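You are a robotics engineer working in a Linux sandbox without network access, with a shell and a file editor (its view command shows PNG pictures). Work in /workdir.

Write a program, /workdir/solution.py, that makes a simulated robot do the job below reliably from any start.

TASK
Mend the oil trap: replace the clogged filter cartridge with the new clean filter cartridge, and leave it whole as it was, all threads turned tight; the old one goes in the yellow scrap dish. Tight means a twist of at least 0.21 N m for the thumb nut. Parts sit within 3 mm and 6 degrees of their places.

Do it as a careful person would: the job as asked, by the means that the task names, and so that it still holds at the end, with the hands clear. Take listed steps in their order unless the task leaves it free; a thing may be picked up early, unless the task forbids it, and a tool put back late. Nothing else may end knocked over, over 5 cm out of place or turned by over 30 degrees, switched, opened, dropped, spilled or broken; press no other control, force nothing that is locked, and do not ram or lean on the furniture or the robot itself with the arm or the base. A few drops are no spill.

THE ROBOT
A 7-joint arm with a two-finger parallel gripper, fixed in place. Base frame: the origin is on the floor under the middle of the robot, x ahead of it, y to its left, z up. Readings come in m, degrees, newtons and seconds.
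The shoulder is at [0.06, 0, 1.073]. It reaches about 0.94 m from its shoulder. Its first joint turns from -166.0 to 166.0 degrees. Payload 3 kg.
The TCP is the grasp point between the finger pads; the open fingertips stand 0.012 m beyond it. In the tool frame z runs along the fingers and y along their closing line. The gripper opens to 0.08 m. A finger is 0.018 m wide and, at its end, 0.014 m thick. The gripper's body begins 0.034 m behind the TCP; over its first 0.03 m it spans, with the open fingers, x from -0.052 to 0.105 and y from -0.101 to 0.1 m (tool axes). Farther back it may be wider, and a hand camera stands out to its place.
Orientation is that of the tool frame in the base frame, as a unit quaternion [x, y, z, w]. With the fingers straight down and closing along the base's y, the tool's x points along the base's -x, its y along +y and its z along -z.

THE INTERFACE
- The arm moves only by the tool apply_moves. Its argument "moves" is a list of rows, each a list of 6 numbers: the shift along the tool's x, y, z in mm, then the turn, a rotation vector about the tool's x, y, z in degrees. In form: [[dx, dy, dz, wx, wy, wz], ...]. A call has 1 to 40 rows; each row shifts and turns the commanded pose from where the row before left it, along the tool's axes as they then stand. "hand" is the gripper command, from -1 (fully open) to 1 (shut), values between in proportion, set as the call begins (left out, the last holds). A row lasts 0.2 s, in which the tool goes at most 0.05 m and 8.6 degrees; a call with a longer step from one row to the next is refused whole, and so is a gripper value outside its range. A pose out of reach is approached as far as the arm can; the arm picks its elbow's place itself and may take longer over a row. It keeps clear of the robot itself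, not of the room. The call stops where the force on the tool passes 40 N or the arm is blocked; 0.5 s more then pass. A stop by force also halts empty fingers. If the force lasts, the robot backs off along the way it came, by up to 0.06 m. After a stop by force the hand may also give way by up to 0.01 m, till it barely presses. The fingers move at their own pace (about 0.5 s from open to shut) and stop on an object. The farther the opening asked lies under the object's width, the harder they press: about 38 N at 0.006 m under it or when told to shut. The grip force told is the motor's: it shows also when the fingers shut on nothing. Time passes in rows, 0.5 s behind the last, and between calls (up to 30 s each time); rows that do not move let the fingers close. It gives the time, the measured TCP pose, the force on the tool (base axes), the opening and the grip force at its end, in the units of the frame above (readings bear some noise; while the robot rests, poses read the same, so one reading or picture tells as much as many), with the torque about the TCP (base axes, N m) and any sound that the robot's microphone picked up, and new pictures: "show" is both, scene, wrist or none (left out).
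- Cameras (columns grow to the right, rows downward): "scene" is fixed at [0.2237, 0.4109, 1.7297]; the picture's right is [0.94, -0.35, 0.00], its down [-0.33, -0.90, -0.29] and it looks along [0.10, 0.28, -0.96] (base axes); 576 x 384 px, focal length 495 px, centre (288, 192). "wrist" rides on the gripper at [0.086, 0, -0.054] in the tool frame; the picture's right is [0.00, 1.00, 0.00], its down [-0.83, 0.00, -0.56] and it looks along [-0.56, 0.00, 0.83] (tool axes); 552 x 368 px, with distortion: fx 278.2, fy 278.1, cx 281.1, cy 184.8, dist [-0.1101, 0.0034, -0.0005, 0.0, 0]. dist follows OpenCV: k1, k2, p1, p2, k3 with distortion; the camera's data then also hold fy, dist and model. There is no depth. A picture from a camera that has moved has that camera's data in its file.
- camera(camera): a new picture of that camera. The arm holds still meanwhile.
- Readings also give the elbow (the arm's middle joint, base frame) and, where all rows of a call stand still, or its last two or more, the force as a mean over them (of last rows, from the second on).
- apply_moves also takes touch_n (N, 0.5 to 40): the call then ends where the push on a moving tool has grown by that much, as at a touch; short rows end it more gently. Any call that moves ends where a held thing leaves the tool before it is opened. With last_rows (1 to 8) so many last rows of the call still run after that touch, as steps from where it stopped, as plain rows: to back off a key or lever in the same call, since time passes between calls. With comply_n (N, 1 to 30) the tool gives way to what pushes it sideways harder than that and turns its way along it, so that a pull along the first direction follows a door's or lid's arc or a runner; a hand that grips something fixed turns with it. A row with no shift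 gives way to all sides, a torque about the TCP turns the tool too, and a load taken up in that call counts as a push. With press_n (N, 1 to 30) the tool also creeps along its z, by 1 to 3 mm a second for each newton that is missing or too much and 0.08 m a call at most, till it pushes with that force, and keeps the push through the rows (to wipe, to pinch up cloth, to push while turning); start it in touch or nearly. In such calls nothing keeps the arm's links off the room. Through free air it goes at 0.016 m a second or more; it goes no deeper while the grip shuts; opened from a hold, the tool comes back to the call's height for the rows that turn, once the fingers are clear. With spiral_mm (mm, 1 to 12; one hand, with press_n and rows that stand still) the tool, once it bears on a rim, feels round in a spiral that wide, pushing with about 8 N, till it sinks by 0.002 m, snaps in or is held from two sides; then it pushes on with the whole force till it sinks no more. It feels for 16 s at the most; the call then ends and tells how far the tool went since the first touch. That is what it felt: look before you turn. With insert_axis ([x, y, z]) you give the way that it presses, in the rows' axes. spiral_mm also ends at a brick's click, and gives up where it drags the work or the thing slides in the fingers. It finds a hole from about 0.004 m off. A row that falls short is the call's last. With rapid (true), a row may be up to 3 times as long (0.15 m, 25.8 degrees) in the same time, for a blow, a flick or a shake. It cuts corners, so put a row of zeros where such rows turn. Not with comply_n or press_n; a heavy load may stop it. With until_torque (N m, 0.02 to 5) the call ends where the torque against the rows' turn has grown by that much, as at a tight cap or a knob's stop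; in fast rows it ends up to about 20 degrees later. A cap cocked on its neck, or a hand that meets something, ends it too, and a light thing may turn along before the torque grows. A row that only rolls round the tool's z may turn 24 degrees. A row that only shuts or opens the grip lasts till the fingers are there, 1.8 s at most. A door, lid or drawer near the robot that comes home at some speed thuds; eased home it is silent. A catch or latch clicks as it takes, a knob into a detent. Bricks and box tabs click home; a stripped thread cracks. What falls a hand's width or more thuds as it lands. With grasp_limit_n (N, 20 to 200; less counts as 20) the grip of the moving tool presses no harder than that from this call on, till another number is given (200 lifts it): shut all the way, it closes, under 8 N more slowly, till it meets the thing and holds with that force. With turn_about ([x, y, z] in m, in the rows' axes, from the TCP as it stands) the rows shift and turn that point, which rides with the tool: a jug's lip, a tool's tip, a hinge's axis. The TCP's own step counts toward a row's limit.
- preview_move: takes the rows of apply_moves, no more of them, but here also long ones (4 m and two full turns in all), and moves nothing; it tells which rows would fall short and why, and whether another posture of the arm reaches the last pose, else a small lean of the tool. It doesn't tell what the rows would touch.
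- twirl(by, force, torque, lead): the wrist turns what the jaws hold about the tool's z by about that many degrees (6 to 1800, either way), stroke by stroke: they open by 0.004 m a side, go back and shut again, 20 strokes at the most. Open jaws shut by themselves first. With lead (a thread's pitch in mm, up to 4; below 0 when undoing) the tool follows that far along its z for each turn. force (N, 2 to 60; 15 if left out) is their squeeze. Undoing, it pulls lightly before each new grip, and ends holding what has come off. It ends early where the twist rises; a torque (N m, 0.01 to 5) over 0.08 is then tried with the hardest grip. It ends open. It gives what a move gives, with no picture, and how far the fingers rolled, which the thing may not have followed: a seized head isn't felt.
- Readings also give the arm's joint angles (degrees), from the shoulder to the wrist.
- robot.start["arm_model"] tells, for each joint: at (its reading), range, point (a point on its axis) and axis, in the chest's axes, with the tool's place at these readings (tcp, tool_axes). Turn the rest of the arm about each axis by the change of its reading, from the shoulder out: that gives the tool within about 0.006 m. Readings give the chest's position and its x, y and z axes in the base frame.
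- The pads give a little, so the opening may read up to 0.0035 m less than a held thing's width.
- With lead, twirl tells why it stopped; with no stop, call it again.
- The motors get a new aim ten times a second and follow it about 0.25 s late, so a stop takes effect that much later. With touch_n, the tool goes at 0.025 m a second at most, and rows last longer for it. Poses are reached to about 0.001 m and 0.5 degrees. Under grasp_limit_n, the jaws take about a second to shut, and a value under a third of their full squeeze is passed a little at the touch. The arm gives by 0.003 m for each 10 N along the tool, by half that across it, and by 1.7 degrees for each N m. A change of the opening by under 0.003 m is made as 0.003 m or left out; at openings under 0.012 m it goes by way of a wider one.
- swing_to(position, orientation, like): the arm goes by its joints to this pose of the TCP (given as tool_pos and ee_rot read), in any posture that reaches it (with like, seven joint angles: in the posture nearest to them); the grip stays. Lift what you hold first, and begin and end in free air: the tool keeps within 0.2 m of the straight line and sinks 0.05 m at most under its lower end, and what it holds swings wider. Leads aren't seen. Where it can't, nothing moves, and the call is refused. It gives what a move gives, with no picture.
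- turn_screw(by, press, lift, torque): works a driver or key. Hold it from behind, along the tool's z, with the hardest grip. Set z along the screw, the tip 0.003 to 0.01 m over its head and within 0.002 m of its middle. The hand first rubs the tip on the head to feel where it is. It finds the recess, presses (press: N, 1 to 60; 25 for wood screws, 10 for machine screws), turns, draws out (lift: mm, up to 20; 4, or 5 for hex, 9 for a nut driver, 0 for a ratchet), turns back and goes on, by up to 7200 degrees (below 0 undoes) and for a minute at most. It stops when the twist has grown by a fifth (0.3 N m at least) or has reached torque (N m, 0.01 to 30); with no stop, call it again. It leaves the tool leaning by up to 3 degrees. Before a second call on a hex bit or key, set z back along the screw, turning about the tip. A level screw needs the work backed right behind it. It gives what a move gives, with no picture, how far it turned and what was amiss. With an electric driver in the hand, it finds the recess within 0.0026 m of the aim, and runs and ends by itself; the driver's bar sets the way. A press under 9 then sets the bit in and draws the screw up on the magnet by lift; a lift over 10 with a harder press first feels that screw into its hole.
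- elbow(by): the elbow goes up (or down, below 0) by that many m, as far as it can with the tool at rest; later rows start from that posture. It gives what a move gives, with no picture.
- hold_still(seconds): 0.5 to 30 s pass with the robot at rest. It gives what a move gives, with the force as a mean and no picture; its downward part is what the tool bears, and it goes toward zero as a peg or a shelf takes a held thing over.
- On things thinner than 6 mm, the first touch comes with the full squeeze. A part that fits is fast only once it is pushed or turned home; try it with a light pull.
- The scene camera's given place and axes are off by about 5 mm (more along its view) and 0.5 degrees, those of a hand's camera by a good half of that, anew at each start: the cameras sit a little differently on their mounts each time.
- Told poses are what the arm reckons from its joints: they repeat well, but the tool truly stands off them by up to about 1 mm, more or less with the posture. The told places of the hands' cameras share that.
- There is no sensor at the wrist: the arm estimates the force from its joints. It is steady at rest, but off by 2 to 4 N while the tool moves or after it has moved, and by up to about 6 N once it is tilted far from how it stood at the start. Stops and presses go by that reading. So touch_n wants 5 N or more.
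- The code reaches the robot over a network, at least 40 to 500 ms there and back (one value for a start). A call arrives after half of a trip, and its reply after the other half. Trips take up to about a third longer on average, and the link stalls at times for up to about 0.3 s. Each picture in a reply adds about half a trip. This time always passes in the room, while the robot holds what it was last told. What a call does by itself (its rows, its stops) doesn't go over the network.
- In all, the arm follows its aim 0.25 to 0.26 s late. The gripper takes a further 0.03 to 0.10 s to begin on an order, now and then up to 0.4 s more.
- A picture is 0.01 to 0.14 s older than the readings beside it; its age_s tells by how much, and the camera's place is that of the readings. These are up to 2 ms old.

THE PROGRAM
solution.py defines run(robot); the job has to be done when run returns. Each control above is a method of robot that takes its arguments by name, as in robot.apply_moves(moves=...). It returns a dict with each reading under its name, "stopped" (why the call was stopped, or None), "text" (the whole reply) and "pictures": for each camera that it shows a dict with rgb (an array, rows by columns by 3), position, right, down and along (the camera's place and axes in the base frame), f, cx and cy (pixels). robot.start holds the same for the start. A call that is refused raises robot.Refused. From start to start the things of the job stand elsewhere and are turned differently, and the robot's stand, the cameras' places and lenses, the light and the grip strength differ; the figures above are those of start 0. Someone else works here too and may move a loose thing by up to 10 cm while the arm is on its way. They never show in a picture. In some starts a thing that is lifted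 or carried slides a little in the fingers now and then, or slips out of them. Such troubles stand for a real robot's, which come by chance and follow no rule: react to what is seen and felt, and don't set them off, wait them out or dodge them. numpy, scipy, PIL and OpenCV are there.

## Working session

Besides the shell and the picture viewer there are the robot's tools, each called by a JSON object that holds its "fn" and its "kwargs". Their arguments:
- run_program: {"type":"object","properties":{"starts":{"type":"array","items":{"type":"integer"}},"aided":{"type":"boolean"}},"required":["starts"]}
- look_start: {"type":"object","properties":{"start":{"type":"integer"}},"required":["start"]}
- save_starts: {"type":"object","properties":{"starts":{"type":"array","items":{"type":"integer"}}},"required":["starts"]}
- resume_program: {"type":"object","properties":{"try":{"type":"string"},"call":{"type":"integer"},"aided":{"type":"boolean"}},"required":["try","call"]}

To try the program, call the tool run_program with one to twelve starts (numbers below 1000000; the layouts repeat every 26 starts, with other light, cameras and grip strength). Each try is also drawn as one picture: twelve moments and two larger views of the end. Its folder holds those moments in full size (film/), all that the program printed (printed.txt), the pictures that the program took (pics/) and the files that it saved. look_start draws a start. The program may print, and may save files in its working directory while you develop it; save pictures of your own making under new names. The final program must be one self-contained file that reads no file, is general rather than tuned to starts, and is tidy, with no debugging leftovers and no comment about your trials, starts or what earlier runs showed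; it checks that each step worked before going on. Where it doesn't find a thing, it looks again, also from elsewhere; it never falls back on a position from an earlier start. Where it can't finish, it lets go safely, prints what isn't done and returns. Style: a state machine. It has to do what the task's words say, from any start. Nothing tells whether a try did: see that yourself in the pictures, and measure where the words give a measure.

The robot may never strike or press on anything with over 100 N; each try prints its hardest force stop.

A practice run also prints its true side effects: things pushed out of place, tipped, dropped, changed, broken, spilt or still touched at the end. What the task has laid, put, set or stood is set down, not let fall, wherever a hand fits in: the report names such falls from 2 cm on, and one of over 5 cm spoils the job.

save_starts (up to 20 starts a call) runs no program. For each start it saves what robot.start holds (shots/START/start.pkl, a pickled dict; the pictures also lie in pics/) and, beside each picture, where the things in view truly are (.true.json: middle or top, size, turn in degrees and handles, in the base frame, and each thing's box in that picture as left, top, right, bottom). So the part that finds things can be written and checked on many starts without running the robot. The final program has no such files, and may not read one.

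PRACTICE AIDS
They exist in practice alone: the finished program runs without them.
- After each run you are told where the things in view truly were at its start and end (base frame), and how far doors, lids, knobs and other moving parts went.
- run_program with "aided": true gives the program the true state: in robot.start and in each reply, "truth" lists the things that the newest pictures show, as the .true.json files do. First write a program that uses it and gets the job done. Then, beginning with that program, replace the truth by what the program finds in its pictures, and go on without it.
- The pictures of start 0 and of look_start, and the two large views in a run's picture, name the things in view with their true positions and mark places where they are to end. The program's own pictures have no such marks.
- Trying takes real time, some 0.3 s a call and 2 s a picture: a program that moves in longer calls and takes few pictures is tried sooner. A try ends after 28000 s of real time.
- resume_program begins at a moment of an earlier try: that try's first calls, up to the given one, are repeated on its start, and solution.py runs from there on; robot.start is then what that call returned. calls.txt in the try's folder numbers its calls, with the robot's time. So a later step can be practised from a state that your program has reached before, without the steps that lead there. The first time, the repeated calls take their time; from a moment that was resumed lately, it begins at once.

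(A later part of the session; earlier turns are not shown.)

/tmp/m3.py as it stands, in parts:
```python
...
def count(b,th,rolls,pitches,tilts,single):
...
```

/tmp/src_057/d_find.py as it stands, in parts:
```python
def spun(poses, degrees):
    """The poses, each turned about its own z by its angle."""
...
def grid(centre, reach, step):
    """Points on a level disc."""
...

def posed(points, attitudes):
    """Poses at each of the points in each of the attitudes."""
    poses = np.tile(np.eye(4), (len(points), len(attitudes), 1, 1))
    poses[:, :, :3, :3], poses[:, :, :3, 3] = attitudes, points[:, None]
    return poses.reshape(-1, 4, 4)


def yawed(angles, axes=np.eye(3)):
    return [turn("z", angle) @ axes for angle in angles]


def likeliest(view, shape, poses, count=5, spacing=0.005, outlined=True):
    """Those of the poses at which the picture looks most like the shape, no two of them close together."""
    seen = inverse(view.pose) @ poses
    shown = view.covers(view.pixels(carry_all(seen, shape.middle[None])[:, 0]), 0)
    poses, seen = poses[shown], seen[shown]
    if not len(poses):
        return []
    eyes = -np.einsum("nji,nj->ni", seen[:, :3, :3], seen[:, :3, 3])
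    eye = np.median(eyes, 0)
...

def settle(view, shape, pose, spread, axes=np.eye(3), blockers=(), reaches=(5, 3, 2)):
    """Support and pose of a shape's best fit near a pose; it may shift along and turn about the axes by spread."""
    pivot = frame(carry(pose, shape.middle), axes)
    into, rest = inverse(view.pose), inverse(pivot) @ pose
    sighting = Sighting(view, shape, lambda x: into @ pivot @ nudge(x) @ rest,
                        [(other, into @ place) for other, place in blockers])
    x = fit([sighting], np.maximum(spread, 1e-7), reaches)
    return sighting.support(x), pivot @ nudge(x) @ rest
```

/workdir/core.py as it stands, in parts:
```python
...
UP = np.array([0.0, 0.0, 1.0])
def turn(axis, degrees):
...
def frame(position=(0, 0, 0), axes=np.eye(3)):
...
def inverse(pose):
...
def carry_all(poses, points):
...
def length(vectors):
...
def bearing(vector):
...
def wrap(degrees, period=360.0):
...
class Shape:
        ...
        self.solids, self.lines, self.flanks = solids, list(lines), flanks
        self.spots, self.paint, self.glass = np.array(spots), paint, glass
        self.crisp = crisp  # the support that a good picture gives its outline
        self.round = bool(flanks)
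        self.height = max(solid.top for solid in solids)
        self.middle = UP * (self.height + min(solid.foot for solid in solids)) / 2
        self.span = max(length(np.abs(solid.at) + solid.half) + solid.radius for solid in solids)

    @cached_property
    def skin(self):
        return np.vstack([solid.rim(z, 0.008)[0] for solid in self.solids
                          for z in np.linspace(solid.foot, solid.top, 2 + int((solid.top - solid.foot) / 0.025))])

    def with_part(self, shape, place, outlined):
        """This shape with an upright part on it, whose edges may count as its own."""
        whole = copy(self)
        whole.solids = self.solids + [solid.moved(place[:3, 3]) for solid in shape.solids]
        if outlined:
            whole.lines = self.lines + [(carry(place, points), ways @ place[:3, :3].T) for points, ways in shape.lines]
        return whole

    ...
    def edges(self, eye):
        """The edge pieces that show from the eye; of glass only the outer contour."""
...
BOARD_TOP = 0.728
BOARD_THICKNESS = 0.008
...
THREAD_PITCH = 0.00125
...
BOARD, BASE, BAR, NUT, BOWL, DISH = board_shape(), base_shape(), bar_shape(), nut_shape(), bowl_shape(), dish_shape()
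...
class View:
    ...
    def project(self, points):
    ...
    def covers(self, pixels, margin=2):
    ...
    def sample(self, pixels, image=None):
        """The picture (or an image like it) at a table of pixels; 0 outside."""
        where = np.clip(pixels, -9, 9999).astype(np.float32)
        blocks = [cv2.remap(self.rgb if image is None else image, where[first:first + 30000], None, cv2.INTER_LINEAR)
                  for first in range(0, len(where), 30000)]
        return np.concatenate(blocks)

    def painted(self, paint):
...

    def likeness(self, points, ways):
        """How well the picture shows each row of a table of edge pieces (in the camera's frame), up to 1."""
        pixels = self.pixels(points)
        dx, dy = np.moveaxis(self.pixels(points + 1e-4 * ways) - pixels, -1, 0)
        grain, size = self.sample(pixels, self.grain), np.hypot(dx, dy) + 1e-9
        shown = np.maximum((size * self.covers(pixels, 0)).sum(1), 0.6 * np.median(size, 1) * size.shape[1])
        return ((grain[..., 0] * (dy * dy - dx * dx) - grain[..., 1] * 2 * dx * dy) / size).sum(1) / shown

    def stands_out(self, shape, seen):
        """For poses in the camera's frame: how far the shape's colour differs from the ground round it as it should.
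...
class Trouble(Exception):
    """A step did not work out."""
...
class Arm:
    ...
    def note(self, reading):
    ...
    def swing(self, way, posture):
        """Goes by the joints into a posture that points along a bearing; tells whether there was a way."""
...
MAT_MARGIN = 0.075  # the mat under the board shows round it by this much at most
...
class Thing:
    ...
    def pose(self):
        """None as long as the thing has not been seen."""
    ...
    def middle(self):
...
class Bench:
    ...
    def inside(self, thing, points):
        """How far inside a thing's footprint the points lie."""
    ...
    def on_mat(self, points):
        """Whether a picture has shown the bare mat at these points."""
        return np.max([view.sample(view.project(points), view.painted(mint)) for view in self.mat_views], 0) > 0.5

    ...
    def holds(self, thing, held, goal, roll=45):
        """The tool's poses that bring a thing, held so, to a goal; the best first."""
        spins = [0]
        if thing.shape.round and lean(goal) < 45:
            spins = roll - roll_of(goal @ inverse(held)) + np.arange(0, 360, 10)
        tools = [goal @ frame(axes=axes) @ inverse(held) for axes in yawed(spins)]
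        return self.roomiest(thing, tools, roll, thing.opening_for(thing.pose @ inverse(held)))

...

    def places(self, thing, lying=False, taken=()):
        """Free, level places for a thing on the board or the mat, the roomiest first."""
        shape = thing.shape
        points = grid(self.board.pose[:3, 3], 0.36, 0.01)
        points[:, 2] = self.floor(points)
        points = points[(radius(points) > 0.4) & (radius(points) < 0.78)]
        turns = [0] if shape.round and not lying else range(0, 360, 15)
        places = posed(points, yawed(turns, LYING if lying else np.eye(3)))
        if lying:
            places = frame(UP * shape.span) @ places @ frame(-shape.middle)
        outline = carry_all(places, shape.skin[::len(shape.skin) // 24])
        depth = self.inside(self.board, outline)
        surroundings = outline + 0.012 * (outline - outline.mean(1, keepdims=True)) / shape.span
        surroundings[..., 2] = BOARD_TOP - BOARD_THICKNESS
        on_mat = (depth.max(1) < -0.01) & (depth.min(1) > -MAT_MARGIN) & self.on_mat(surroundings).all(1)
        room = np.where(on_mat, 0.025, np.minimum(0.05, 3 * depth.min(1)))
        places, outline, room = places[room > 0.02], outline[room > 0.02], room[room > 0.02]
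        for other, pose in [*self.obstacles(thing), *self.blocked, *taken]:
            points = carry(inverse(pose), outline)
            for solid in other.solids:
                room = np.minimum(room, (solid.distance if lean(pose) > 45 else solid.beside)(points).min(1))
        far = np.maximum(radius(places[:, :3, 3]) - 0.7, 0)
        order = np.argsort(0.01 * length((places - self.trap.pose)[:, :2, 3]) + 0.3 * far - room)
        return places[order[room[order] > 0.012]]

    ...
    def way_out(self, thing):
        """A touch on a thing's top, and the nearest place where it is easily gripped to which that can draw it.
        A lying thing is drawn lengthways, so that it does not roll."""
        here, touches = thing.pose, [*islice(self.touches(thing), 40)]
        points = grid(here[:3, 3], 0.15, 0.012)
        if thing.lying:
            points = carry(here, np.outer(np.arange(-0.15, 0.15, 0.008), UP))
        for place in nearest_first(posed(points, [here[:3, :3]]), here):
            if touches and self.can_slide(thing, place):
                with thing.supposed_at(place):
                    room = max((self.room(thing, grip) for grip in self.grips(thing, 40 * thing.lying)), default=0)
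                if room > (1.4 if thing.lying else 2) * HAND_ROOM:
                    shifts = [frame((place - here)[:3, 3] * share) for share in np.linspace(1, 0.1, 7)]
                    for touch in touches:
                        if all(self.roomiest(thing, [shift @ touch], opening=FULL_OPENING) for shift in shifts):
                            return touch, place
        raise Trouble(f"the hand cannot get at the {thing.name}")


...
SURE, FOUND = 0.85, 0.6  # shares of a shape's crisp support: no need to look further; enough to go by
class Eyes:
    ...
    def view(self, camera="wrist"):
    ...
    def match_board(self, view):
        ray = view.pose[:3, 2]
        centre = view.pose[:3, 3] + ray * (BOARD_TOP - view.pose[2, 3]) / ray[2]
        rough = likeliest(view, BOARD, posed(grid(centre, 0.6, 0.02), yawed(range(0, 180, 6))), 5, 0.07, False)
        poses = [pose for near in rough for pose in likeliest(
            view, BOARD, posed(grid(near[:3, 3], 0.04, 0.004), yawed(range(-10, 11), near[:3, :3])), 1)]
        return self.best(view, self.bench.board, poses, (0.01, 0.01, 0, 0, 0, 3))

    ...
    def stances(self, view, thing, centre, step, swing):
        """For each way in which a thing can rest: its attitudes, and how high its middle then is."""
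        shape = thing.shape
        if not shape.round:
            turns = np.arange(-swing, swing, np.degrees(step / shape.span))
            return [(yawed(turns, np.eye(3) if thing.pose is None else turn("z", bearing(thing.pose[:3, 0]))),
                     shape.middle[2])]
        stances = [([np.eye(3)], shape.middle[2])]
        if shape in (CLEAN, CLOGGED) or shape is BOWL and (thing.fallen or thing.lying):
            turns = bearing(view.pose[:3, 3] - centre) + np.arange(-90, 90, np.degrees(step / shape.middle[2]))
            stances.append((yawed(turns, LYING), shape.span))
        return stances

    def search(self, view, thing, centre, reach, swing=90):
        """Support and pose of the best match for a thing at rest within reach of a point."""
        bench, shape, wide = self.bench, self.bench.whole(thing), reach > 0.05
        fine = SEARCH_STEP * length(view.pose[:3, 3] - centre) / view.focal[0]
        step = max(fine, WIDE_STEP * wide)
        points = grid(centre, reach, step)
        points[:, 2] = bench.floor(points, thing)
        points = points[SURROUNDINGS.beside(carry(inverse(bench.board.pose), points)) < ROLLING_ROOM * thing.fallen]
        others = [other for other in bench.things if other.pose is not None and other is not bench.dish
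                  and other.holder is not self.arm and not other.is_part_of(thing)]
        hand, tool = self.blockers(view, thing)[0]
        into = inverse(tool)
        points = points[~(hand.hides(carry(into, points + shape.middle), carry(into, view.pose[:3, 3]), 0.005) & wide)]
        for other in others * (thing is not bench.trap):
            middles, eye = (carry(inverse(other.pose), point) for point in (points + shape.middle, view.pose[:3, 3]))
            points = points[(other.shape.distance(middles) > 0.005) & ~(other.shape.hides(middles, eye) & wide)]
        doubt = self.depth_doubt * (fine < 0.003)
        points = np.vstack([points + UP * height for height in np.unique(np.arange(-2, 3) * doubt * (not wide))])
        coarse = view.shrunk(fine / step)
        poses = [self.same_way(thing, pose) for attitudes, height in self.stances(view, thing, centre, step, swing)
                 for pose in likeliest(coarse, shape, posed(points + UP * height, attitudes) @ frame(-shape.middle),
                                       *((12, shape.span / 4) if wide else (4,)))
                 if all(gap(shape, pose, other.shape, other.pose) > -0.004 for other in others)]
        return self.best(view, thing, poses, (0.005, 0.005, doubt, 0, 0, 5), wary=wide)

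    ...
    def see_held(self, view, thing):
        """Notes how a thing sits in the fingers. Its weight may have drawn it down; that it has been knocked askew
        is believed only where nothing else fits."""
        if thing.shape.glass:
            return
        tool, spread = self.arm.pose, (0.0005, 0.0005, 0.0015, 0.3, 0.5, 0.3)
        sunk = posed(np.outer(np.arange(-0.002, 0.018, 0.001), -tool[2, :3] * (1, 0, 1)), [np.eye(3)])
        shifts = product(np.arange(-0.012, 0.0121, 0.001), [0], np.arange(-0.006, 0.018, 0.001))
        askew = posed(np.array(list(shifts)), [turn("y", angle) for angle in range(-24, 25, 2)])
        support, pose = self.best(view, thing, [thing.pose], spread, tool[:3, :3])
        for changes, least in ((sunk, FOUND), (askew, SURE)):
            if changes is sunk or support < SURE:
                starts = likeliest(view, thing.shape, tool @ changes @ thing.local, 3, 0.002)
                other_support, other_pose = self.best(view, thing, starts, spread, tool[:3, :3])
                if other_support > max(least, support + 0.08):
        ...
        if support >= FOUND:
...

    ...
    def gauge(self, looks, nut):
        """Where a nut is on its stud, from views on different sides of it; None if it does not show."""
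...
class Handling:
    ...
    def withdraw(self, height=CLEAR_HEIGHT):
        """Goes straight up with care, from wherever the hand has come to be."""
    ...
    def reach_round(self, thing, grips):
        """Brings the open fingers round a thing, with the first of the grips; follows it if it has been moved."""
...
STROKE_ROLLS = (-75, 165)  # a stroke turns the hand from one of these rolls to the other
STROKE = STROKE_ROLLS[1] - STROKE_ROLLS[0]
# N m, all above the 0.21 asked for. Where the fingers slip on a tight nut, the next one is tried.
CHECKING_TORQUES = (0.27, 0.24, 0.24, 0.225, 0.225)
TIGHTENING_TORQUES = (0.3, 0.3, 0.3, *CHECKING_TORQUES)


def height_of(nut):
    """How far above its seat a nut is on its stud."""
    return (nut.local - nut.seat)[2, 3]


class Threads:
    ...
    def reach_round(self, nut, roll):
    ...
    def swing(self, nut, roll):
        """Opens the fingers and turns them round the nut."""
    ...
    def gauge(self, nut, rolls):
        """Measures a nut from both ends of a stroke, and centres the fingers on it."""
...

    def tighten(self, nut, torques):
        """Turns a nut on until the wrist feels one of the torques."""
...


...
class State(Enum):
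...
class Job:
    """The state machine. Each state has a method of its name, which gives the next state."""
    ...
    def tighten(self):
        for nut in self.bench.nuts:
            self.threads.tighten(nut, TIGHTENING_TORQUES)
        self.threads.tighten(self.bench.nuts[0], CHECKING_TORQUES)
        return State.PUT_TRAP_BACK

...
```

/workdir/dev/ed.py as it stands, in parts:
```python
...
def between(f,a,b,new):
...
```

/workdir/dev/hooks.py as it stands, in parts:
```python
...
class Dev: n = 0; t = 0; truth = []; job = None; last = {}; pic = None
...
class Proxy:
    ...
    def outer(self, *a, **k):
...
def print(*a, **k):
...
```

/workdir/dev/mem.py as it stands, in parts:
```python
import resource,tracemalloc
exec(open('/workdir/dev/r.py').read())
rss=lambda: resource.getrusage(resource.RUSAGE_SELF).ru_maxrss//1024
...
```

```bash
cd /workdir && cat dev/ed.py && grep -n "likeliest\|posed(\|spun(\|on_mat\|painted" src/*.py && python3 - <<'E'
import re
def sub(f,a,b):
    p=f'/workdir/src/{f}.py'; s=open(p).read(); assert s.count(a)==1,(f,a,s.count(a)); open(p,'w').write(s.replace(a,b))
p='/workdir/src/d_find.py'; s=open(p).read()
a=s.index('def likeliest'); b=s.index('def settle')
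s=s[:a]+'''def in_batches(rate, items):
    """Rates many items a batch at a time, to spare memory."""
    return np.concatenate([rate(some) for some in np.array_split(items, len(items) // 2000 + 1)])


def likeliest(view, shape, shifts, stances, count=5, spacing=0.005, outlined=True):
    """Weighs each of the stances, moved by each of the shifts. Gives the poses at which the picture looks most like
    the shape, no two of them close together."""
    stances, painted = np.array(stances), view.painted(shape.paint)

    def poses(picks):
        moved = stances[picks % len(stances)]
        moved[:, :3, 3] += shifts[picks // len(stances)]
        return moved

    def eyes(picks):
        moved = poses(picks)
        return np.einsum("nji,nj->ni", moved[:, :3, :3], view.pose[:3, 3] - moved[:, :3, 3])

    def as_seen(picks):
        seen = inverse(view.pose) @ poses(picks)
        return spun(seen, bearing(eyes(picks).T)) if shape.round else seen

    def shown(picks):
        return view.covers(view.project(carry_all(poses(picks), shape.middle[None])[:, 0]), 0)

    def by_colour(picks):
        seen = as_seen(picks)
        pixels = view.pixels(carry_all(seen, shape.spots))
        share = view.sample(pixels, painted).sum(1) / np.maximum(view.covers(pixels, 0).sum(1), 0.8 * len(shape.spots))
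        return share * view.stands_out(shape, seen) if shape.glass else share

    def by_outline(picks):
        seen = as_seen(picks)
        return view.likeness(carry_all(seen, points), carry_all(seen, ways) - seen[:, None, :3, 3])

    kept = np.flatnonzero(in_batches(shown, np.arange(len(shifts) * len(stances))))
    if not len(kept):
        return []
    score = in_batches(by_colour, kept)
    if outlined:
        sights = in_batches(eyes, kept)
        eye = np.median(sights, 0)
        if shape.round:
            eye = np.array([np.median(length(sights[:, :2])), 0, eye[2]])
        points, ways = (part[::max(1, len(part) // 70)] for part in shape.edges(eye))
        best = np.argsort(-score)[:max(1, np.sum(score > 0.6 * score.max()))]
        kept, score = kept[best], score[best] * in_batches(by_outline, kept[best])
    found, feet = [], in_batches(lambda picks: poses(picks)[:, :3, 3].copy(), kept)
    while len(found) < count and score.max() > 0:
        found.extend(poses(kept[[score.argmax()]]))
        score[length(feet - found[-1][:3, 3]) < spacing] = 0
    return found


'''+s[b:]
open(p,'w').write(s)
sub('d_find','''def yawed(angles, axes=np.eye(3)):
    return [turn("z", angle) @ axes for angle in angles]''','''def yawed(angles, axes=np.eye(3)):
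    """Poses at the origin: the axes, turned about the vertical by each of the angles."""
    return np.array([frame(axes=turn("z", angle) @ axes) for angle in angles])''')
sub('d_find','''def posed(points, attitudes):
    """Poses at each of the points in each of the attitudes."""
    poses = np.tile(np.eye(4), (len(points), len(attitudes), 1, 1))
    poses[:, :, :3, :3], poses[:, :, :3, 3] = attitudes, points[:, None]
''','''def posed(points, attitudes):
    """Poses at each of the points, turned like each of the attitudes."""
    poses = np.tile(attitudes, (len(points), 1, 1, 1))
    poses[:, :, :3, 3] = points[:, None]
''')
sub('g_eyes','''likeliest(view, BOARD, posed(grid(centre, 0.6, 0.02), yawed(range(0, 180, 6))), 5, 0.07, False)''','''likeliest(view, BOARD, grid(centre, 0.6, 0.02), yawed(range(0, 180, 6)), 5, 0.07, False)''')
sub('g_eyes','''view, BOARD, posed(grid(near[:3, 3], 0.04, 0.004), yawed(range(-10, 11), near[:3, :3])), 1)]''','''view, BOARD, grid(near[:3, 3], 0.04, 0.004), yawed(range(-10, 11), near[:3, :3]), 1)]''')
sub('g_eyes','''stances = [([np.eye(3)], shape.middle[2])]''','''stances = [(yawed([0]), shape.middle[2])]''')
sub('g_eyes','''likeliest(coarse, shape, posed(points + UP * height, attitudes) @ frame(-shape.middle),''','''likeliest(coarse, shape, points + UP * height, attitudes @ frame(-shape.middle),''')
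sub('g_eyes','''        sunk = posed(np.outer(np.arange(-0.002, 0.018, 0.001), -tool[2, :3] * (1, 0, 1)), [np.eye(3)])
        shifts = product(np.arange(-0.012, 0.0121, 0.001), [0], np.arange(-0.006, 0.018, 0.001))
        askew = posed(np.array(list(shifts)), [turn("y", angle) for angle in range(-24, 25, 2)])
''','''        sunk = np.outer(np.arange(-0.002, 0.018, 0.001), -tool[2, :3] * (1, 0, 1))
        askew = np.array([*product(np.arange(-0.012, 0.0121, 0.001), [0], np.arange(-0.006, 0.018, 0.001))])
''')
sub('g_eyes','''        for changes, least in ((sunk, FOUND), (askew, SURE)):
            if changes is sunk or support < SURE:
                starts = likeliest(view, thing.shape, tool @ changes @ thing.local, 3, 0.002)
''','''        for shifts, angles, least in ((sunk, [0], FOUND), (askew, range(-24, 25, 2), SURE)):
            if shifts is sunk or support < SURE:
                stances = [tool @ frame(axes=turn("y", angle)) @ thing.local for angle in angles]
                starts = likeliest(view, thing.shape, shifts @ tool[:3, :3].T, stances, 3, 0.002)
''')
sub('f_bench','''tools = [goal @ frame(axes=axes) @ inverse(held) for axes in yawed(spins)]''','''tools = goal @ yawed(spins) @ inverse(held)''')
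sub('f_bench','''posed(points, [here[:3, :3]])''','''posed(points, [here])''')
sub('f_bench','''view.sample(view.project(points), view.painted(mint))''','''view.sample(view.project(points), view.mat)''')
sub('f_bench','''        outline = carry_all(places, shape.skin[::len(shape.skin) // 24])
        depth = self.inside(self.board, outline)
        surroundings = outline + 0.012 * (outline - outline.mean(1, keepdims=True)) / shape.span
        surroundings[..., 2] = BOARD_TOP - BOARD_THICKNESS
        on_mat = (depth.max(1) < -0.01) & (depth.min(1) > -MAT_MARGIN) & self.on_mat(surroundings).all(1)
        room = np.where(on_mat, 0.025, np.minimum(0.05, 3 * depth.min(1)))
        places, outline, room = places[room > 0.02], outline[room > 0.02], room[room > 0.02]
''','''        skin = shape.skin[::len(shape.skin) // 24]
        room = in_batches(lambda some: self.footing(shape, carry_all(some, skin)), places)
        places, room = places[room > 0.02], room[room > 0.02]
        outline = carry_all(places, skin)
''')
sub('f_bench','''    def places(self, thing, lying=False, taken=()):''','''    def footing(self, shape, outlines):
        """The room that the edges of the board, or of the mat, leave round each of a shape's outlines."""
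        depth = self.inside(self.board, outlines)
        surroundings = outlines + 0.012 * (outlines - outlines.mean(1, keepdims=True)) / shape.span
        surroundings[..., 2] = BOARD_TOP - BOARD_THICKNESS
        on_mat = (depth.max(1) < -0.01) & (depth.min(1) > -MAT_MARGIN) & self.on_mat(surroundings).all(1)
        return np.where(on_mat, 0.025, np.minimum(0.05, 3 * depth.min(1)))

    def places(self, thing, lying=False, taken=()):''')
sub('c_view','''    def likeness(self, points, ways):''','''    @cached_property
    def mat(self):
        return self.painted(mint)

    def likeness(self, points, ways):''')
sub('c_view','''        blocks = [cv2.remap(self.rgb if image is None else image, where[first:first + 30000], None, cv2.INTER_LINEAR)
                  for first in range(0, len(where), 30000)]
        return np.concatenate(blocks)
''','''        return cv2.remap(self.rgb if image is None else image, where, None, cv2.INTER_LINEAR)
''')
E
grep -n "yawed(\|posed(\|\.sample(" src/*.py | cut -c1-170; python3 dev/mem.py 061_start352; python3 dev/mem.py 061_start359
```

```text
def sub(f,a,b,n=1):
    f='/workdir/'+(f if '.' in f else 'src/'+f+'.py'); s=open(f).read(); assert s.count(a)>=1,(f,a); assert n==0 or s.count(a)==1,('many',f,a); open(f,'w').write(s.replace(a,b))
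def between(f,a,b,new):
    "replace from the start of a up to (not including) b; b=None: to the end"
    f='/workdir/'+(f if '.' in f else 'src/'+f+'.py'); s=open(f).read(); assert s.count(a)==1,(f,a,s.count(a)); i=s.index(a); j=len(s) if b is None else s.index(b,i+1); open(f,'w').write(s[:i]+new+s[j:])
src/c_view.py:62:    def painted(self, paint):
src/c_view.py:119:        """Pairs the outline with the likeliest picture edge within reach (px)."""
src/d_find.py:3:def spun(poses, degrees):
src/d_find.py:17:def posed(points, attitudes):
src/d_find.py:28:def likeliest(view, shape, poses, count=5, spacing=0.005, outlined=True):
src/d_find.py:38:        seen = spun(seen, bearing(eyes.T))
src/d_find.py:43:        score = view.sample(pixels, view.painted(shape.paint)).sum(1) \
src/f_bench.py:142:    def on_mat(self, points):
src/f_bench.py:144:        return np.max([view.sample(view.project(points), view.painted(mint)) for view in self.mat_views], 0) > 0.5
src/f_bench.py:235:        places = posed(points, yawed(turns, LYING if lying else np.eye(3)))
src/f_bench.py:242:        on_mat = (depth.max(1) < -0.01) & (depth.min(1) > -MAT_MARGIN) & self.on_mat(surroundings).all(1)
src/f_bench.py:243:        room = np.where(on_mat, 0.025, np.minimum(0.05, 3 * depth.min(1)))
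src/f_bench.py:298:        for place in nearest_first(posed(grid(here[:3, 3], 0.16, 0.01), yawed(range(-24, 25, 8), here[:3, :3])), here):
src/f_bench.py:312:        for place in nearest_first(posed(points, [here[:3, :3]]), here):
src/g_eyes.py:60:        rough = likeliest(view, BOARD, posed(grid(centre, 0.6, 0.02), yawed(range(0, 180, 6))), 5, 0.07, False)
src/g_eyes.py:61:        poses = [pose for near in rough for pose in likeliest(
src/g_eyes.py:62:            view, BOARD, posed(grid(near[:3, 3], 0.04, 0.004), yawed(range(-10, 11), near[:3, :3])), 1)]
src/g_eyes.py:111:                 for pose in likeliest(coarse, shape, posed(points + UP * height, attitudes) @ frame(-shape.middle),
src/g_eyes.py:150:        sunk = posed(np.outer(np.arange(-0.002, 0.018, 0.001), -tool[2, :3] * (1, 0, 1)), [np.eye(3)])
src/g_eyes.py:152:        askew = posed(np.array(list(shifts)), [turn("y", angle) for angle in range(-24, 25, 2)])
src/g_eyes.py:156:                starts = likeliest(view, thing.shape, tool @ changes @ thing.local, 3, 0.002)
src/c_view.py:72:        grain, size = self.sample(pixels, self.grain), np.hypot(dx, dy) + 1e-9
src/c_view.py:79:        inner = np.median(self.sample(self.pixels(carry_all(seen, shape.spots))), 1)[:, None]
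src/c_view.py:81:        outer = self.sample(self.pixels(carry_all(seen, shape.middle[None]) + circle))
src/c_view.py:117:        colours = sum(self.view.sample(line + shift * sideways) for shift in (-1.5, 0, 1.5)) / 3
src/d_find.py:17:def posed(points, attitudes):
src/d_find.py:24:def yawed(angles, axes=np.eye(3)):
src/d_find.py:58:        share = view.sample(pixels, painted).sum(1) / np.maximum(view.covers(pixels, 0).sum(1), 0.8 * len(shape.spots))
src/f_bench.py:144:        return np.max([view.sample(view.project(points), view.mat) for view in self.mat_views], 0) > 0.5
src/f_bench.py:219:        tools = goal @ yawed(spins) @ inverse(held)
src/f_bench.py:243:        places = posed(points, yawed(turns, LYING if lying else np.eye(3)))
src/f_bench.py:303:        for place in nearest_first(posed(grid(here[:3, 3], 0.16, 0.01), yawed(range(-24, 25, 8), here[:3, :3])), here):
src/f_bench.py:317:        for place in nearest_first(posed(points, [here]), here):
src/g_eyes.py:35:        light = np.percentile(view.sample(pixels[None, view.covers(pixels)])[..., 1], 40) + 1
src/g_eyes.py:60:        rough = likeliest(view, BOARD, grid(centre, 0.6, 0.02), yawed(range(0, 180, 6)), 5, 0.07, False)
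src/g_eyes.py:62:            view, BOARD, grid(near[:3, 3], 0.04, 0.004), yawed(range(-10, 11), near[:3, :3]), 1)]
src/g_eyes.py:83:            return [(yawed(turns, np.eye(3) if thing.pose is None else turn("z", bearing(thing.pose[:3, 0]))),
src/g_eyes.py:85:        stances = [(yawed([0]), shape.middle[2])]
src/g_eyes.py:88:            stances.append((yawed(turns, LYING), shape.span))
base 78
board True peak MB 33 maxrss 119 6.7s
oil trap (0.859, array([283.6 , 764.94, 786.5 ])) peak MB 74 maxrss 161 3.6s
scrap dish (1.066, array([ 63.69, 788.07, 740.  ])) peak MB 71 maxrss 161 3.1s
clean cartridge (np.float32(1.225), array([459.5, 682.4, 753. ])) peak MB 46 maxrss 161 3.5s
places clamp bar 3808 peak MB 48 maxrss 161 1.4s
places bowl 332 peak MB 10 maxrss 161 0.1s
lying 5467 peak MB 45 maxrss 161 1.2s
base 78
board True peak MB 32 maxrss 118 7.3s
oil trap (0.827, array([413.08, 561.62, 786.5 ])) peak MB 80 maxrss 172 9.0s
scrap dish (0.997, array([160.55, 451.77, 740.  ])) peak MB 70 maxrss 172 4.0s
clean cartridge (np.float32(1.205), array([290.54, 450.78, 753.  ])) peak MB 45 maxrss 172 3.7s
places clamp bar 1710 peak MB 63 maxrss 172 1.9s
places bowl 270 peak MB 11 maxrss 172 0.1s
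lying 2879 peak MB 63 maxrss 172 1.8s
```

```bash
cd /workdir && cat > dev/tight4.py <<'E'

Job.ready_cartridge = lambda self: State.BRING_TRAP_NEAR
def _check(self):
    arm = self.arm
    def yaw(nut):
        ts = [t for t in Dev.truth if t['name'] == 'thumb nut']
        base = [t['yaw'] for t in Dev.truth if t['name'] == 'oil trap base'][0]
        return int(wrap(base - min(ts, key=lambda t: length(nut.middle - t['centre']))['yaw'])), base
    for nut in self.bench.nuts:
        out = []
        for torque in (0.1, 0.15, 0.21, 0.25, 0.3, 0.34, 0.38, 0.42):
            self.threads.reach_round(nut, STROKE_ROLLS[0]); self.threads.gauge(nut, STROKE_ROLLS)
            b = yaw(nut)[1]
            r = self.robot.twirl(by=90, lead=1.25, torque=torque, force=15); arm.note(r)
            out.append('%d%s%s%s' % (yaw(nut)[0], '' if 'rose to the torque' in r['text'] else 's', '' if abs(yaw(nut)[1] - b) < 2 else '(base%d)' % (yaw(nut)[1] - b), 'CRACK' * ('crack' in r['text'])))
            self.handling.withdraw(); self.threads.swing(nut, np.clip(arm.roll, *STROKE_ROLLS))
        print(nut.name[:6], *out, end=' | ')
    return State.DONE
Job.undo_nuts = _check
E
python3 dev/mk.py extra=dev/tight4.py
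```

```text
2144 lines
```

{"fn": "run_program", "kwargs": {"starts": [349,350,351,352,353,354,356,359], "aided": true}}

```text
start 349: the program ran to its end; ended at 568 s after 219 calls; force stops 0; side effects: none; picture: runs/062_start349/film.png
truly, at the start (base frame, m): oil trap base middle [0.457, 0.556, 0.787], turned -21.0 degrees; clean filter cartridge middle [0.708, 0.581, 0.753], turned -162.0 degrees; trap bowl middle [0.457, 0.556, 0.788], turned -21.0 degrees; clamp bar middle [0.457, 0.556, 0.827], turned -21.0 degrees; thumb nut middle [0.405, 0.576, 0.84], turned -21.0 degrees; thumb nut middle [0.509, 0.536, 0.84], turned -21.0 degrees; clogged filter cartridge middle [0.457, 0.556, 0.78], turned -21.0 degrees; yellow scrap dish top [0.27, 0.685, 0.732], turned 0.0 degrees; scrap dish middle [0.27, 0.685, 0.74], turned 0.0 degrees; parts board middle [0.46, 0.605, 0.727], turned 0.0 degrees
truly, at the end (base frame, m): oil trap base middle [0.457, 0.556, 0.787], turned -21.0 degrees; clean filter cartridge middle [0.708, 0.581, 0.753], turned -162.0 degrees; trap bowl middle [0.457, 0.556, 0.788], turned -21.0 degrees; clamp bar middle [0.457, 0.556, 0.827], turned -21.0 degrees; thumb nut middle [0.405, 0.576, 0.84], turned -36.0 degrees; thumb nut middle [0.509, 0.536, 0.84], turned -29.0 degrees; clogged filter cartridge middle [0.457, 0.556, 0.78], turned -21.0 degrees; yellow scrap dish top [0.27, 0.685, 0.732], turned 0.0 degrees; parts board middle [0.46, 0.605, 0.727], turned 0.0 degrees; scrap dish middle [0.27, 0.685, 0.74], turned 0.0 degrees; yellow toner plug middle [0.784, 0.642, 0.726], turned -180.0 degrees; purple toner plug middle [0.827, 0.642, 0.726], turned -180.0 degrees; yellow toner plug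 middle [0.805, 0.702, 0.726], turned -180.0 degrees; red toner plug middle [0.869, 0.642, 0.726], turned -180.0 degrees; purple toner plug middle [0.848, 0.702, 0.726], turned -180.0 degrees; oil trap leaflet middle [0.349, 0.934, 0.853], turned 10.0 degrees
first  5 6 8 4 4 10 13s 15s | second 0 0 2 2 6 7s 8s 8s | calls 219 sim 568s real 789s cpu 26s

start 350: the program ran to its end; ended at 588 s after 220 calls; force stops 0; side effects: none; picture: runs/062_start350/film.png
truly, at the start (base frame, m): oil trap base middle [0.783, 0.106, 0.787], turned -42.0 degrees; clean filter cartridge middle [0.764, -0.022, 0.753], turned 145.0 degrees; trap bowl middle [0.783, 0.106, 0.788], turned -42.0 degrees; clamp bar middle [0.783, 0.106, 0.827], turned -42.0 degrees; thumb nut middle [0.742, 0.144, 0.84], turned -42.0 degrees; thumb nut middle [0.825, 0.069, 0.84], turned -42.0 degrees; clogged filter cartridge middle [0.783, 0.106, 0.78], turned -42.0 degrees; yellow scrap dish top [0.603, 0.283, 0.732], turned -110.0 degrees
truly, at the end (base frame, m): oil trap base middle [0.783, 0.106, 0.787], turned -43.0 degrees; clean filter cartridge middle [0.764, -0.022, 0.753], turned 145.0 degrees; trap bowl middle [0.783, 0.106, 0.788], turned -43.0 degrees; clamp bar middle [0.783, 0.106, 0.827], turned -43.0 degrees; thumb nut middle [0.742, 0.144, 0.84], turned -56.0 degrees; thumb nut middle [0.824, 0.067, 0.84], turned -49.0 degrees; clogged filter cartridge middle [0.783, 0.106, 0.78], turned -43.0 degrees; yellow scrap dish top [0.603, 0.283, 0.732], turned -110.0 degrees; yellow toner plug middle [0.867, -0.03, 0.726], turned 135.0 degrees; yellow toner plug middle [0.925, -0.003, 0.726], turned 135.0 degrees; purple toner plug middle [0.897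, -0.06, 0.726], turned 135.0 degrees; purple toner plug middle [0.955, -0.033, 0.726], turned 135.0 degrees; red toner plug middle [0.927, -0.09, 0.726], turned 135.0 degrees; yellow toner lead middle [1.016, 0.106, 0.722]; red toner plug middle [0.985, -0.063, 0.726], turned 135.0 degrees; parts board middle [0.639, 0.164, 0.727], turned -45.0 degrees
first  0 0 3 6 11 12s 13s 13s | second 2 4 4 5 4s 5s 6 6s | calls 220 sim 588s real 844s cpu 29s

start 351: the program ran to its end; ended at 569 s after 219 calls; force stops 0; side effects: none; picture: runs/062_start351/film.png
truly, at the start (base frame, m): oil trap base middle [0.456, 0.605, 0.787], turned -7.0 degrees; clean filter cartridge middle [0.607, 0.562, 0.753], turned 125.0 degrees; trap bowl middle [0.456, 0.605, 0.788], turned -7.0 degrees; clamp bar middle [0.456, 0.605, 0.827], turned -7.0 degrees; thumb nut middle [0.401, 0.612, 0.84], turned -7.0 degrees; thumb nut middle [0.512, 0.598, 0.84], turned -7.0 degrees; clogged filter cartridge middle [0.456, 0.605, 0.78], turned -7.0 degrees; yellow scrap dish top [0.251, 0.696, 0.732], turned -4.0 degrees; parts board middle [0.435, 0.602, 0.727], turned -4.0 degrees
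truly, at the end (base frame, m): oil trap base middle [0.456, 0.605, 0.787], turned -8.0 degrees; clean filter cartridge middle [0.607, 0.562, 0.753], turned 125.0 degrees; trap bowl middle [0.456, 0.605, 0.788], turned -8.0 degrees; clamp bar middle [0.456, 0.605, 0.827], turned -8.0 degrees; thumb nut middle [0.401, 0.613, 0.84], turned -26.0 degrees; thumb nut middle [0.512, 0.597, 0.84], turned -14.0 degrees; clogged filter cartridge middle [0.456, 0.605, 0.78], turned -8.0 degrees; parts board middle [0.435, 0.602, 0.727], turned -4.0 degrees; yellow toner plug middle [0.734, 0.642, 0.726], turned -180.0 degrees; yellow toner plug middle [0.756, 0.702, 0.726], turned 180.0 degrees; purple toner plug middle [0.777, 0.642, 0.726], turned -180.0 degrees; scrap dish middle [0.251, 0.696, 0.74], turned -4.0 degrees; purple toner plug middle [0.798, 0.702, 0.726], turned 180.0 degrees; oil trap leaflet middle [0.398, 0.92, 0.853], turned 3.0 degrees; red toner plug middle [0.819, 0.642, 0.726], turned -180.0 degrees; yellow toner lead middle [0.744, 0.843, 0.722]
first  7 10 11 11 15 16s 16 18s | second -1 1 5 5 5 5s 5 6s | calls 219 sim 569s real 818s cpu 29s

start 352: the program ran to its end; ended at 565 s after 233 calls; force stops 0; side effects: none; picture: runs/062_start352/film.png
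truly, at the start (base frame, m): oil trap base middle [0.289, 0.762, 0.787], turned 25.0 degrees; clean filter cartridge middle [0.465, 0.68, 0.753], turned 125.0 degrees; trap bowl middle [0.289, 0.762, 0.788], turned 25.0 degrees; clamp bar middle [0.289, 0.762, 0.827], turned 25.0 degrees; thumb nut middle [0.238, 0.738, 0.84], turned 25.0 degrees; thumb nut middle [0.34, 0.785, 0.84], turned 25.0 degrees; clogged filter cartridge middle [0.289, 0.762, 0.78], turned 25.0 degrees; yellow scrap dish top [0.07, 0.785, 0.732], turned 0.0 degrees
truly, at the end (base frame, m): oil trap base middle [0.281, 0.722, 0.787], turned 8.0 degrees; clean filter cartridge middle [0.465, 0.68, 0.753], turned 125.0 degrees; trap bowl middle [0.281, 0.722, 0.788], turned 8.0 degrees; clamp bar middle [0.281, 0.722, 0.827], turned 8.0 degrees; thumb nut middle [0.226, 0.715, 0.84], turned -13.0 degrees; thumb nut middle [0.337, 0.73, 0.84], turned 0.0 degrees; clogged filter cartridge middle [0.281, 0.722, 0.78], turned 8.0 degrees; yellow scrap dish top [0.07, 0.785, 0.732], turned 0.0 degrees; parts board middle [0.26, 0.705, 0.727], turned 0.0 degrees; yellow toner plug middle [0.584, 0.742, 0.726], turned -180.0 degrees; oil trap leaflet middle [0.261, 1.017, 0.853], turned 4.0 degrees; scrap dish middle [0.07, 0.785, 0.74], turned 0.0 degrees; yellow toner plug middle [0.606, 0.802, 0.726], turned 180.0 degrees; purple toner plug middle [0.627, 0.742, 0.726], turned -180.0 degrees; purple toner plug middle [0.648, 0.802, 0.726], turned 180.0 degrees; red toner plug middle [0.669, 0.742, 0.726], turned -180.0 degrees
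first  8 13 17 17 20s 21 21 22s | second -1 -6 -4 -3 0 5 7 8s | calls 233 sim 565s real 835s cpu 29s

start 353: the program ran to its end; ended at 543 s after 219 calls; force stops 0; side effects: none; picture: runs/062_start353/film.png
truly, at the start (base frame, m): oil trap base middle [0.358, 0.683, 0.787], turned -15.0 degrees; clean filter cartridge middle [0.287, 0.541, 0.753], turned -119.0 degrees; trap bowl middle [0.358, 0.683, 0.788], turned -15.0 degrees; clamp bar middle [0.358, 0.683, 0.827], turned -15.0 degrees; thumb nut middle [0.304, 0.697, 0.84], turned -15.0 degrees; thumb nut middle [0.412, 0.669, 0.84], turned -15.0 degrees; clogged filter cartridge middle [0.358, 0.683, 0.78], turned -15.0 degrees; yellow scrap dish top [0.158, 0.684, 0.732], turned 171.0 degrees; parts board middle [0.262, 0.612, 0.727], turned -2.0 degrees
truly, at the end (base frame, m): oil trap base middle [0.358, 0.682, 0.787], turned -15.0 degrees; clean filter cartridge middle [0.287, 0.541, 0.753], turned -119.0 degrees; trap bowl middle [0.358, 0.682, 0.788], turned -15.0 degrees; clamp bar middle [0.358, 0.682, 0.827], turned -15.0 degrees; thumb nut middle [0.412, 0.668, 0.84], turned -24.0 degrees; clogged filter cartridge middle [0.358, 0.682, 0.78], turned -15.0 degrees; yellow scrap dish top [0.158, 0.684, 0.732], turned 171.0 degrees; parts board middle [0.262, 0.612, 0.727], turned -2.0 degrees; yellow toner plug middle [0.584, 0.642, 0.726], turned -180.0 degrees; yellow toner plug middle [0.606, 0.702, 0.726], turned 180.0 degrees; purple toner plug middle [0.627, 0.642, 0.726], turned -180.0 degrees; purple toner plug middle [0.648, 0.702, 0.726], turned 180.0 degrees; scrap dish middle [0.158, 0.684, 0.74], turned 171.0 degrees; yellow toner lead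 middle [0.594, 0.843, 0.722]; red toner plug middle [0.669, 0.642, 0.726], turned -180.0 degrees; oil trap leaflet middle [0.273, 0.932, 0.853], turned 4.0 degrees
first  -1 1 4 8 12 13s 16 16s | second 4 4 7 7 7 8 10s 9s | calls 219 sim 543s real 859s cpu 30s

start 354: the program ran to its end; ended at 546 s after 220 calls; force stops 0; side effects: none; picture: runs/062_start354/film.png
truly, at the start (base frame, m): oil trap base middle [0.271, 0.58, 0.787], turned 6.0 degrees; clean filter cartridge middle [0.487, 0.657, 0.753], turned -83.0 degrees; trap bowl middle [0.271, 0.58, 0.788], turned 6.0 degrees; clamp bar middle [0.271, 0.58, 0.827], turned 6.0 degrees; thumb nut middle [0.216, 0.574, 0.84], turned 6.0 degrees; thumb nut middle [0.327, 0.586, 0.84], turned 6.0 degrees; clogged filter cartridge middle [0.271, 0.58, 0.78], turned 6.0 degrees; yellow scrap dish top [0.129, 0.736, 0.732], turned -1.0 degrees
truly, at the end (base frame, m): oil trap base middle [0.271, 0.58, 0.787], turned 5.0 degrees; clean filter cartridge middle [0.487, 0.657, 0.753], turned -83.0 degrees; trap bowl middle [0.271, 0.58, 0.788], turned 5.0 degrees; clamp bar middle [0.271, 0.58, 0.827], turned 5.0 degrees; thumb nut middle [0.216, 0.574, 0.84], turned -8.0 degrees; thumb nut middle [0.327, 0.585, 0.84], turned 0.0 degrees; clogged filter cartridge middle [0.271, 0.58, 0.78], turned 5.0 degrees; yellow scrap dish top [0.13, 0.736, 0.732], turned -1.0 degrees; parts board middle [0.318, 0.652, 0.727], turned -1.0 degrees; scrap dish middle [0.13, 0.736, 0.74], turned -1.0 degrees; yellow toner plug middle [0.634, 0.692, 0.726], turned -180.0 degrees; purple toner plug middle [0.677, 0.692, 0.726], turned -180.0 degrees; yellow toner plug middle [0.656, 0.752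, 0.726], turned 180.0 degrees; oil trap leaflet middle [0.213, 0.985, 0.853], turned 1.0 degrees; red toner plug middle [0.719, 0.692, 0.726], turned -180.0 degrees; purple toner plug middle [0.698, 0.752, 0.726], turned 180.0 degrees
first  2 2 8 9s 11 11s 12s 13s | second 0 1 4 4 4s 5 4s 5s | calls 220 sim 546s real 794s cpu 27s

start 356: the program ran to its end; ended at 543 s after 219 calls; force stops 0; side effects: none; picture: runs/062_start356/film.png
truly, at the start (base frame, m): oil trap base middle [0.241, 0.7, 0.787], turned -29.0 degrees; clean filter cartridge middle [0.485, 0.679, 0.753], turned -95.0 degrees; trap bowl middle [0.241, 0.7, 0.788], turned -29.0 degrees; clamp bar middle [0.241, 0.7, 0.827], turned -29.0 degrees; thumb nut middle [0.192, 0.728, 0.84], turned -29.0 degrees; thumb nut middle [0.29, 0.673, 0.84], turned -29.0 degrees; clogged filter cartridge middle [0.241, 0.7, 0.78], turned -29.0 degrees; yellow scrap dish top [0.069, 0.846, 0.732], turned -2.0 degrees
truly, at the end (base frame, m): oil trap base middle [0.241, 0.7, 0.787], turned -30.0 degrees; clean filter cartridge middle [0.485, 0.679, 0.753], turned -95.0 degrees; trap bowl middle [0.241, 0.7, 0.788], turned -30.0 degrees; clamp bar middle [0.241, 0.7, 0.827], turned -30.0 degrees; thumb nut middle [0.193, 0.728, 0.84], turned -44.0 degrees; thumb nut middle [0.29, 0.672, 0.84], turned -38.0 degrees; clogged filter cartridge middle [0.241, 0.7, 0.78], turned -30.0 degrees; yellow scrap dish top [0.069, 0.846, 0.732], turned -2.0 degrees; parts board middle [0.256, 0.759, 0.727], turned -2.0 degrees; scrap dish middle [0.069, 0.846, 0.74], turned -2.0 degrees; yellow toner plug middle [0.584, 0.792, 0.726], turned -180.0 degrees; purple toner plug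 middle [0.627, 0.792, 0.726], turned -180.0 degrees; yellow toner plug middle [0.606, 0.852, 0.726], turned 180.0 degrees; oil trap leaflet middle [0.274, 1.085, 0.853], turned 1.0 degrees; red toner plug middle [0.669, 0.792, 0.726], turned -180.0 degrees; purple toner plug middle [0.648, 0.852, 0.726], turned 180.0 degrees
first  2 2 8 11 13 14 15s 14s | second -7 -11 -6 -1 0 7 8 8s | calls 219 sim 543s real 778s cpu 27s

start 359: the program ran to its end; ended at 567 s after 219 calls; force stops 0; side effects: none; picture: runs/062_start359/film.png
truly, at the start (base frame, m): oil trap base middle [0.403, 0.566, 0.787], turned 14.0 degrees; clean filter cartridge middle [0.279, 0.454, 0.753], turned 54.0 degrees; trap bowl middle [0.403, 0.566, 0.788], turned 14.0 degrees; clamp bar middle [0.403, 0.566, 0.827], turned 14.0 degrees; thumb nut middle [0.349, 0.552, 0.84], turned 14.0 degrees; thumb nut middle [0.457, 0.579, 0.84], turned 14.0 degrees; clogged filter cartridge middle [0.403, 0.566, 0.78], turned 14.0 degrees; yellow scrap dish top [0.145, 0.456, 0.732], turned -16.0 degrees; scrap dish middle [0.145, 0.456, 0.74], turned -16.0 degrees; parts board middle [0.276, 0.502, 0.727], turned 4.0 degrees; oil trap leaflet middle [0.15, 0.803, 0.853], turned 4.0 degrees
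truly, at the end (base frame, m): oil trap base middle [0.403, 0.566, 0.787], turned 14.0 degrees; clean filter cartridge middle [0.279, 0.454, 0.753], turned 54.0 degrees; trap bowl middle [0.403, 0.566, 0.788], turned 14.0 degrees; clamp bar middle [0.403, 0.566, 0.827], turned 14.0 degrees; thumb nut middle [0.349, 0.553, 0.84], turned -1.0 degrees; thumb nut middle [0.458, 0.58, 0.84], turned 5.0 degrees; clogged filter cartridge middle [0.403, 0.566, 0.78], turned 14.0 degrees; yellow scrap dish top [0.145, 0.456, 0.732], turned -16.0 degrees; yellow toner plug middle [0.584, 0.542, 0.726], turned -180.0 degrees; yellow toner plug middle [0.606, 0.602, 0.726], turned 180.0 degrees; purple toner plug middle [0.627, 0.542, 0.726], turned -180.0 degrees; purple toner plug middle [0.648, 0.602, 0.726], turned 180.0 degrees; parts board middle [0.276, 0.502, 0.727], turned 4.0 degrees; red toner plug middle [0.669, 0.542, 0.726], turned -180.0 degrees; yellow toner lead middle [0.594, 0.743, 0.722]; red toner plug middle [0.69, 0.602, 0.726], turned 180.0 degrees
first  1 1 5 8 11 11 16 16s | second 1 4 5 7 8s 8s 8s 9s | calls 219 sim 567s real 840s cpu 31s
```

```bash
cd /workdir && python3 - <<'E'
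exec(open('dev/ed.py').read())
between('i_nuts','# N m, all above','\n\ndef height_of','''# N m, all above the 0.21 asked for. Where the fingers slip on a tight nut, the next one is tried.
TIGHTENING_TORQUES = (0.3, 0.3, 0.3, 0.27, 0.24, 0.24, 0.225, 0.225)
TORQUE_LIMIT = 0.45  # spares the thread
''')
between('i_nuts','    def tighten(self, nut, torques):',None,'''    def twirl(self, nut, torque):
        """Turns a nut on by half a turn at most; tells whether it is down and the wrist has felt the torque."""
        self.reach_round(nut, STROKE_ROLLS[0])
        self.gauge(nut, STROKE_ROLLS)
        reply = self.arm.robot.twirl(by=180, lead=1000 * THREAD_PITCH, torque=torque, force=15)
        self.arm.note(reply)
        self.handling.withdraw()
        self.swing(nut, np.clip(self.arm.roll, *STROKE_ROLLS))
        return "rose to the torque" in reply["text"] and height_of(nut) < 2 * THREAD_PITCH

    def tighten(self, nut):
        if not any(self.twirl(nut, torque) for torque in TIGHTENING_TORQUES):
            raise Trouble(f"the {nut.name} has not come tight")
        nut.local = nut.seat

    def nip_up(self, nut):
        """The wrist feels the torque only roughly, so a tight nut is turned on until the fingers slip over it."""
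        self.twirl(nut, TORQUE_LIMIT)
        nut.local = nut.seat
''')
sub('j_job','''            self.threads.tighten(nut, TIGHTENING_TORQUES)
        self.threads.tighten(self.bench.nuts[0], CHECKING_TORQUES)
''','''            self.threads.tighten(nut)
        for nut in self.bench.nuts:
            self.threads.nip_up(nut)
''')
E
cat > dev/cmp.py <<'E'
"old vs new perception on logged views"
import sys
def load(folder):
    g={}; exec(open('/workdir/dev/r.py').read().replace('/workdir/src/',folder),g); return g
O,N=load('/tmp/src_057/'),load('/workdir/src/')
import numpy as np,resource
n=bad=0
for run in sys.argv[1:]:
    for k in N['views'](run)[4:64:2]:
        out=[]
        for g in (O,N):
            J,v=g['at'](run,k); b=J.bench; r=[]
            h=J.handling.held
            if h and h is not b.trap:
                h.local=g['frame']((0,0,-0.005))@h.local; J.eyes.see_held(v,h); r.append(h.pose)
                r.append(b.places(h)[:5]); r+=[np.array(b.holds(h,h.local,r[-1][0]))]
            else:
                for t in (b.clean,b.bowl,b.bar,*b.nuts):
                    if t.holder is None and v.covers(v.project(t.middle)):
                        s,p=J.eyes.search(v,t,t.middle,0.07); r+=[s]+[p]*(p is not None)
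            out.append(r)
        for a,c in zip(*out):
            n+=1
            if np.shape(a)!=np.shape(c) or np.abs(np.array(a)-c).max(initial=0)>2e-4: bad+=1; print(run,k,np.shape(a),np.abs(np.array(a)-c).max() if np.shape(a)==np.shape(c) else '')
print(n,'compared',bad,'differ')
J,v=N['at'](run,k); print('empty',N['likeliest'](v,N['NUT'],np.zeros((0,3)),N['yawed']([0])))
E
timeout 560 python3 dev/cmp.py 061_start349 061_start357
```

```text
169 compared 0 differ
empty []
```

```bash
cd /workdir && python3 dev/mk.py && awk 'length>120{print FILENAME": "FNR}' core.py; rm -rf /tmp/src_063; cp -r src /tmp/src_063
```

```text
2132 lines
```

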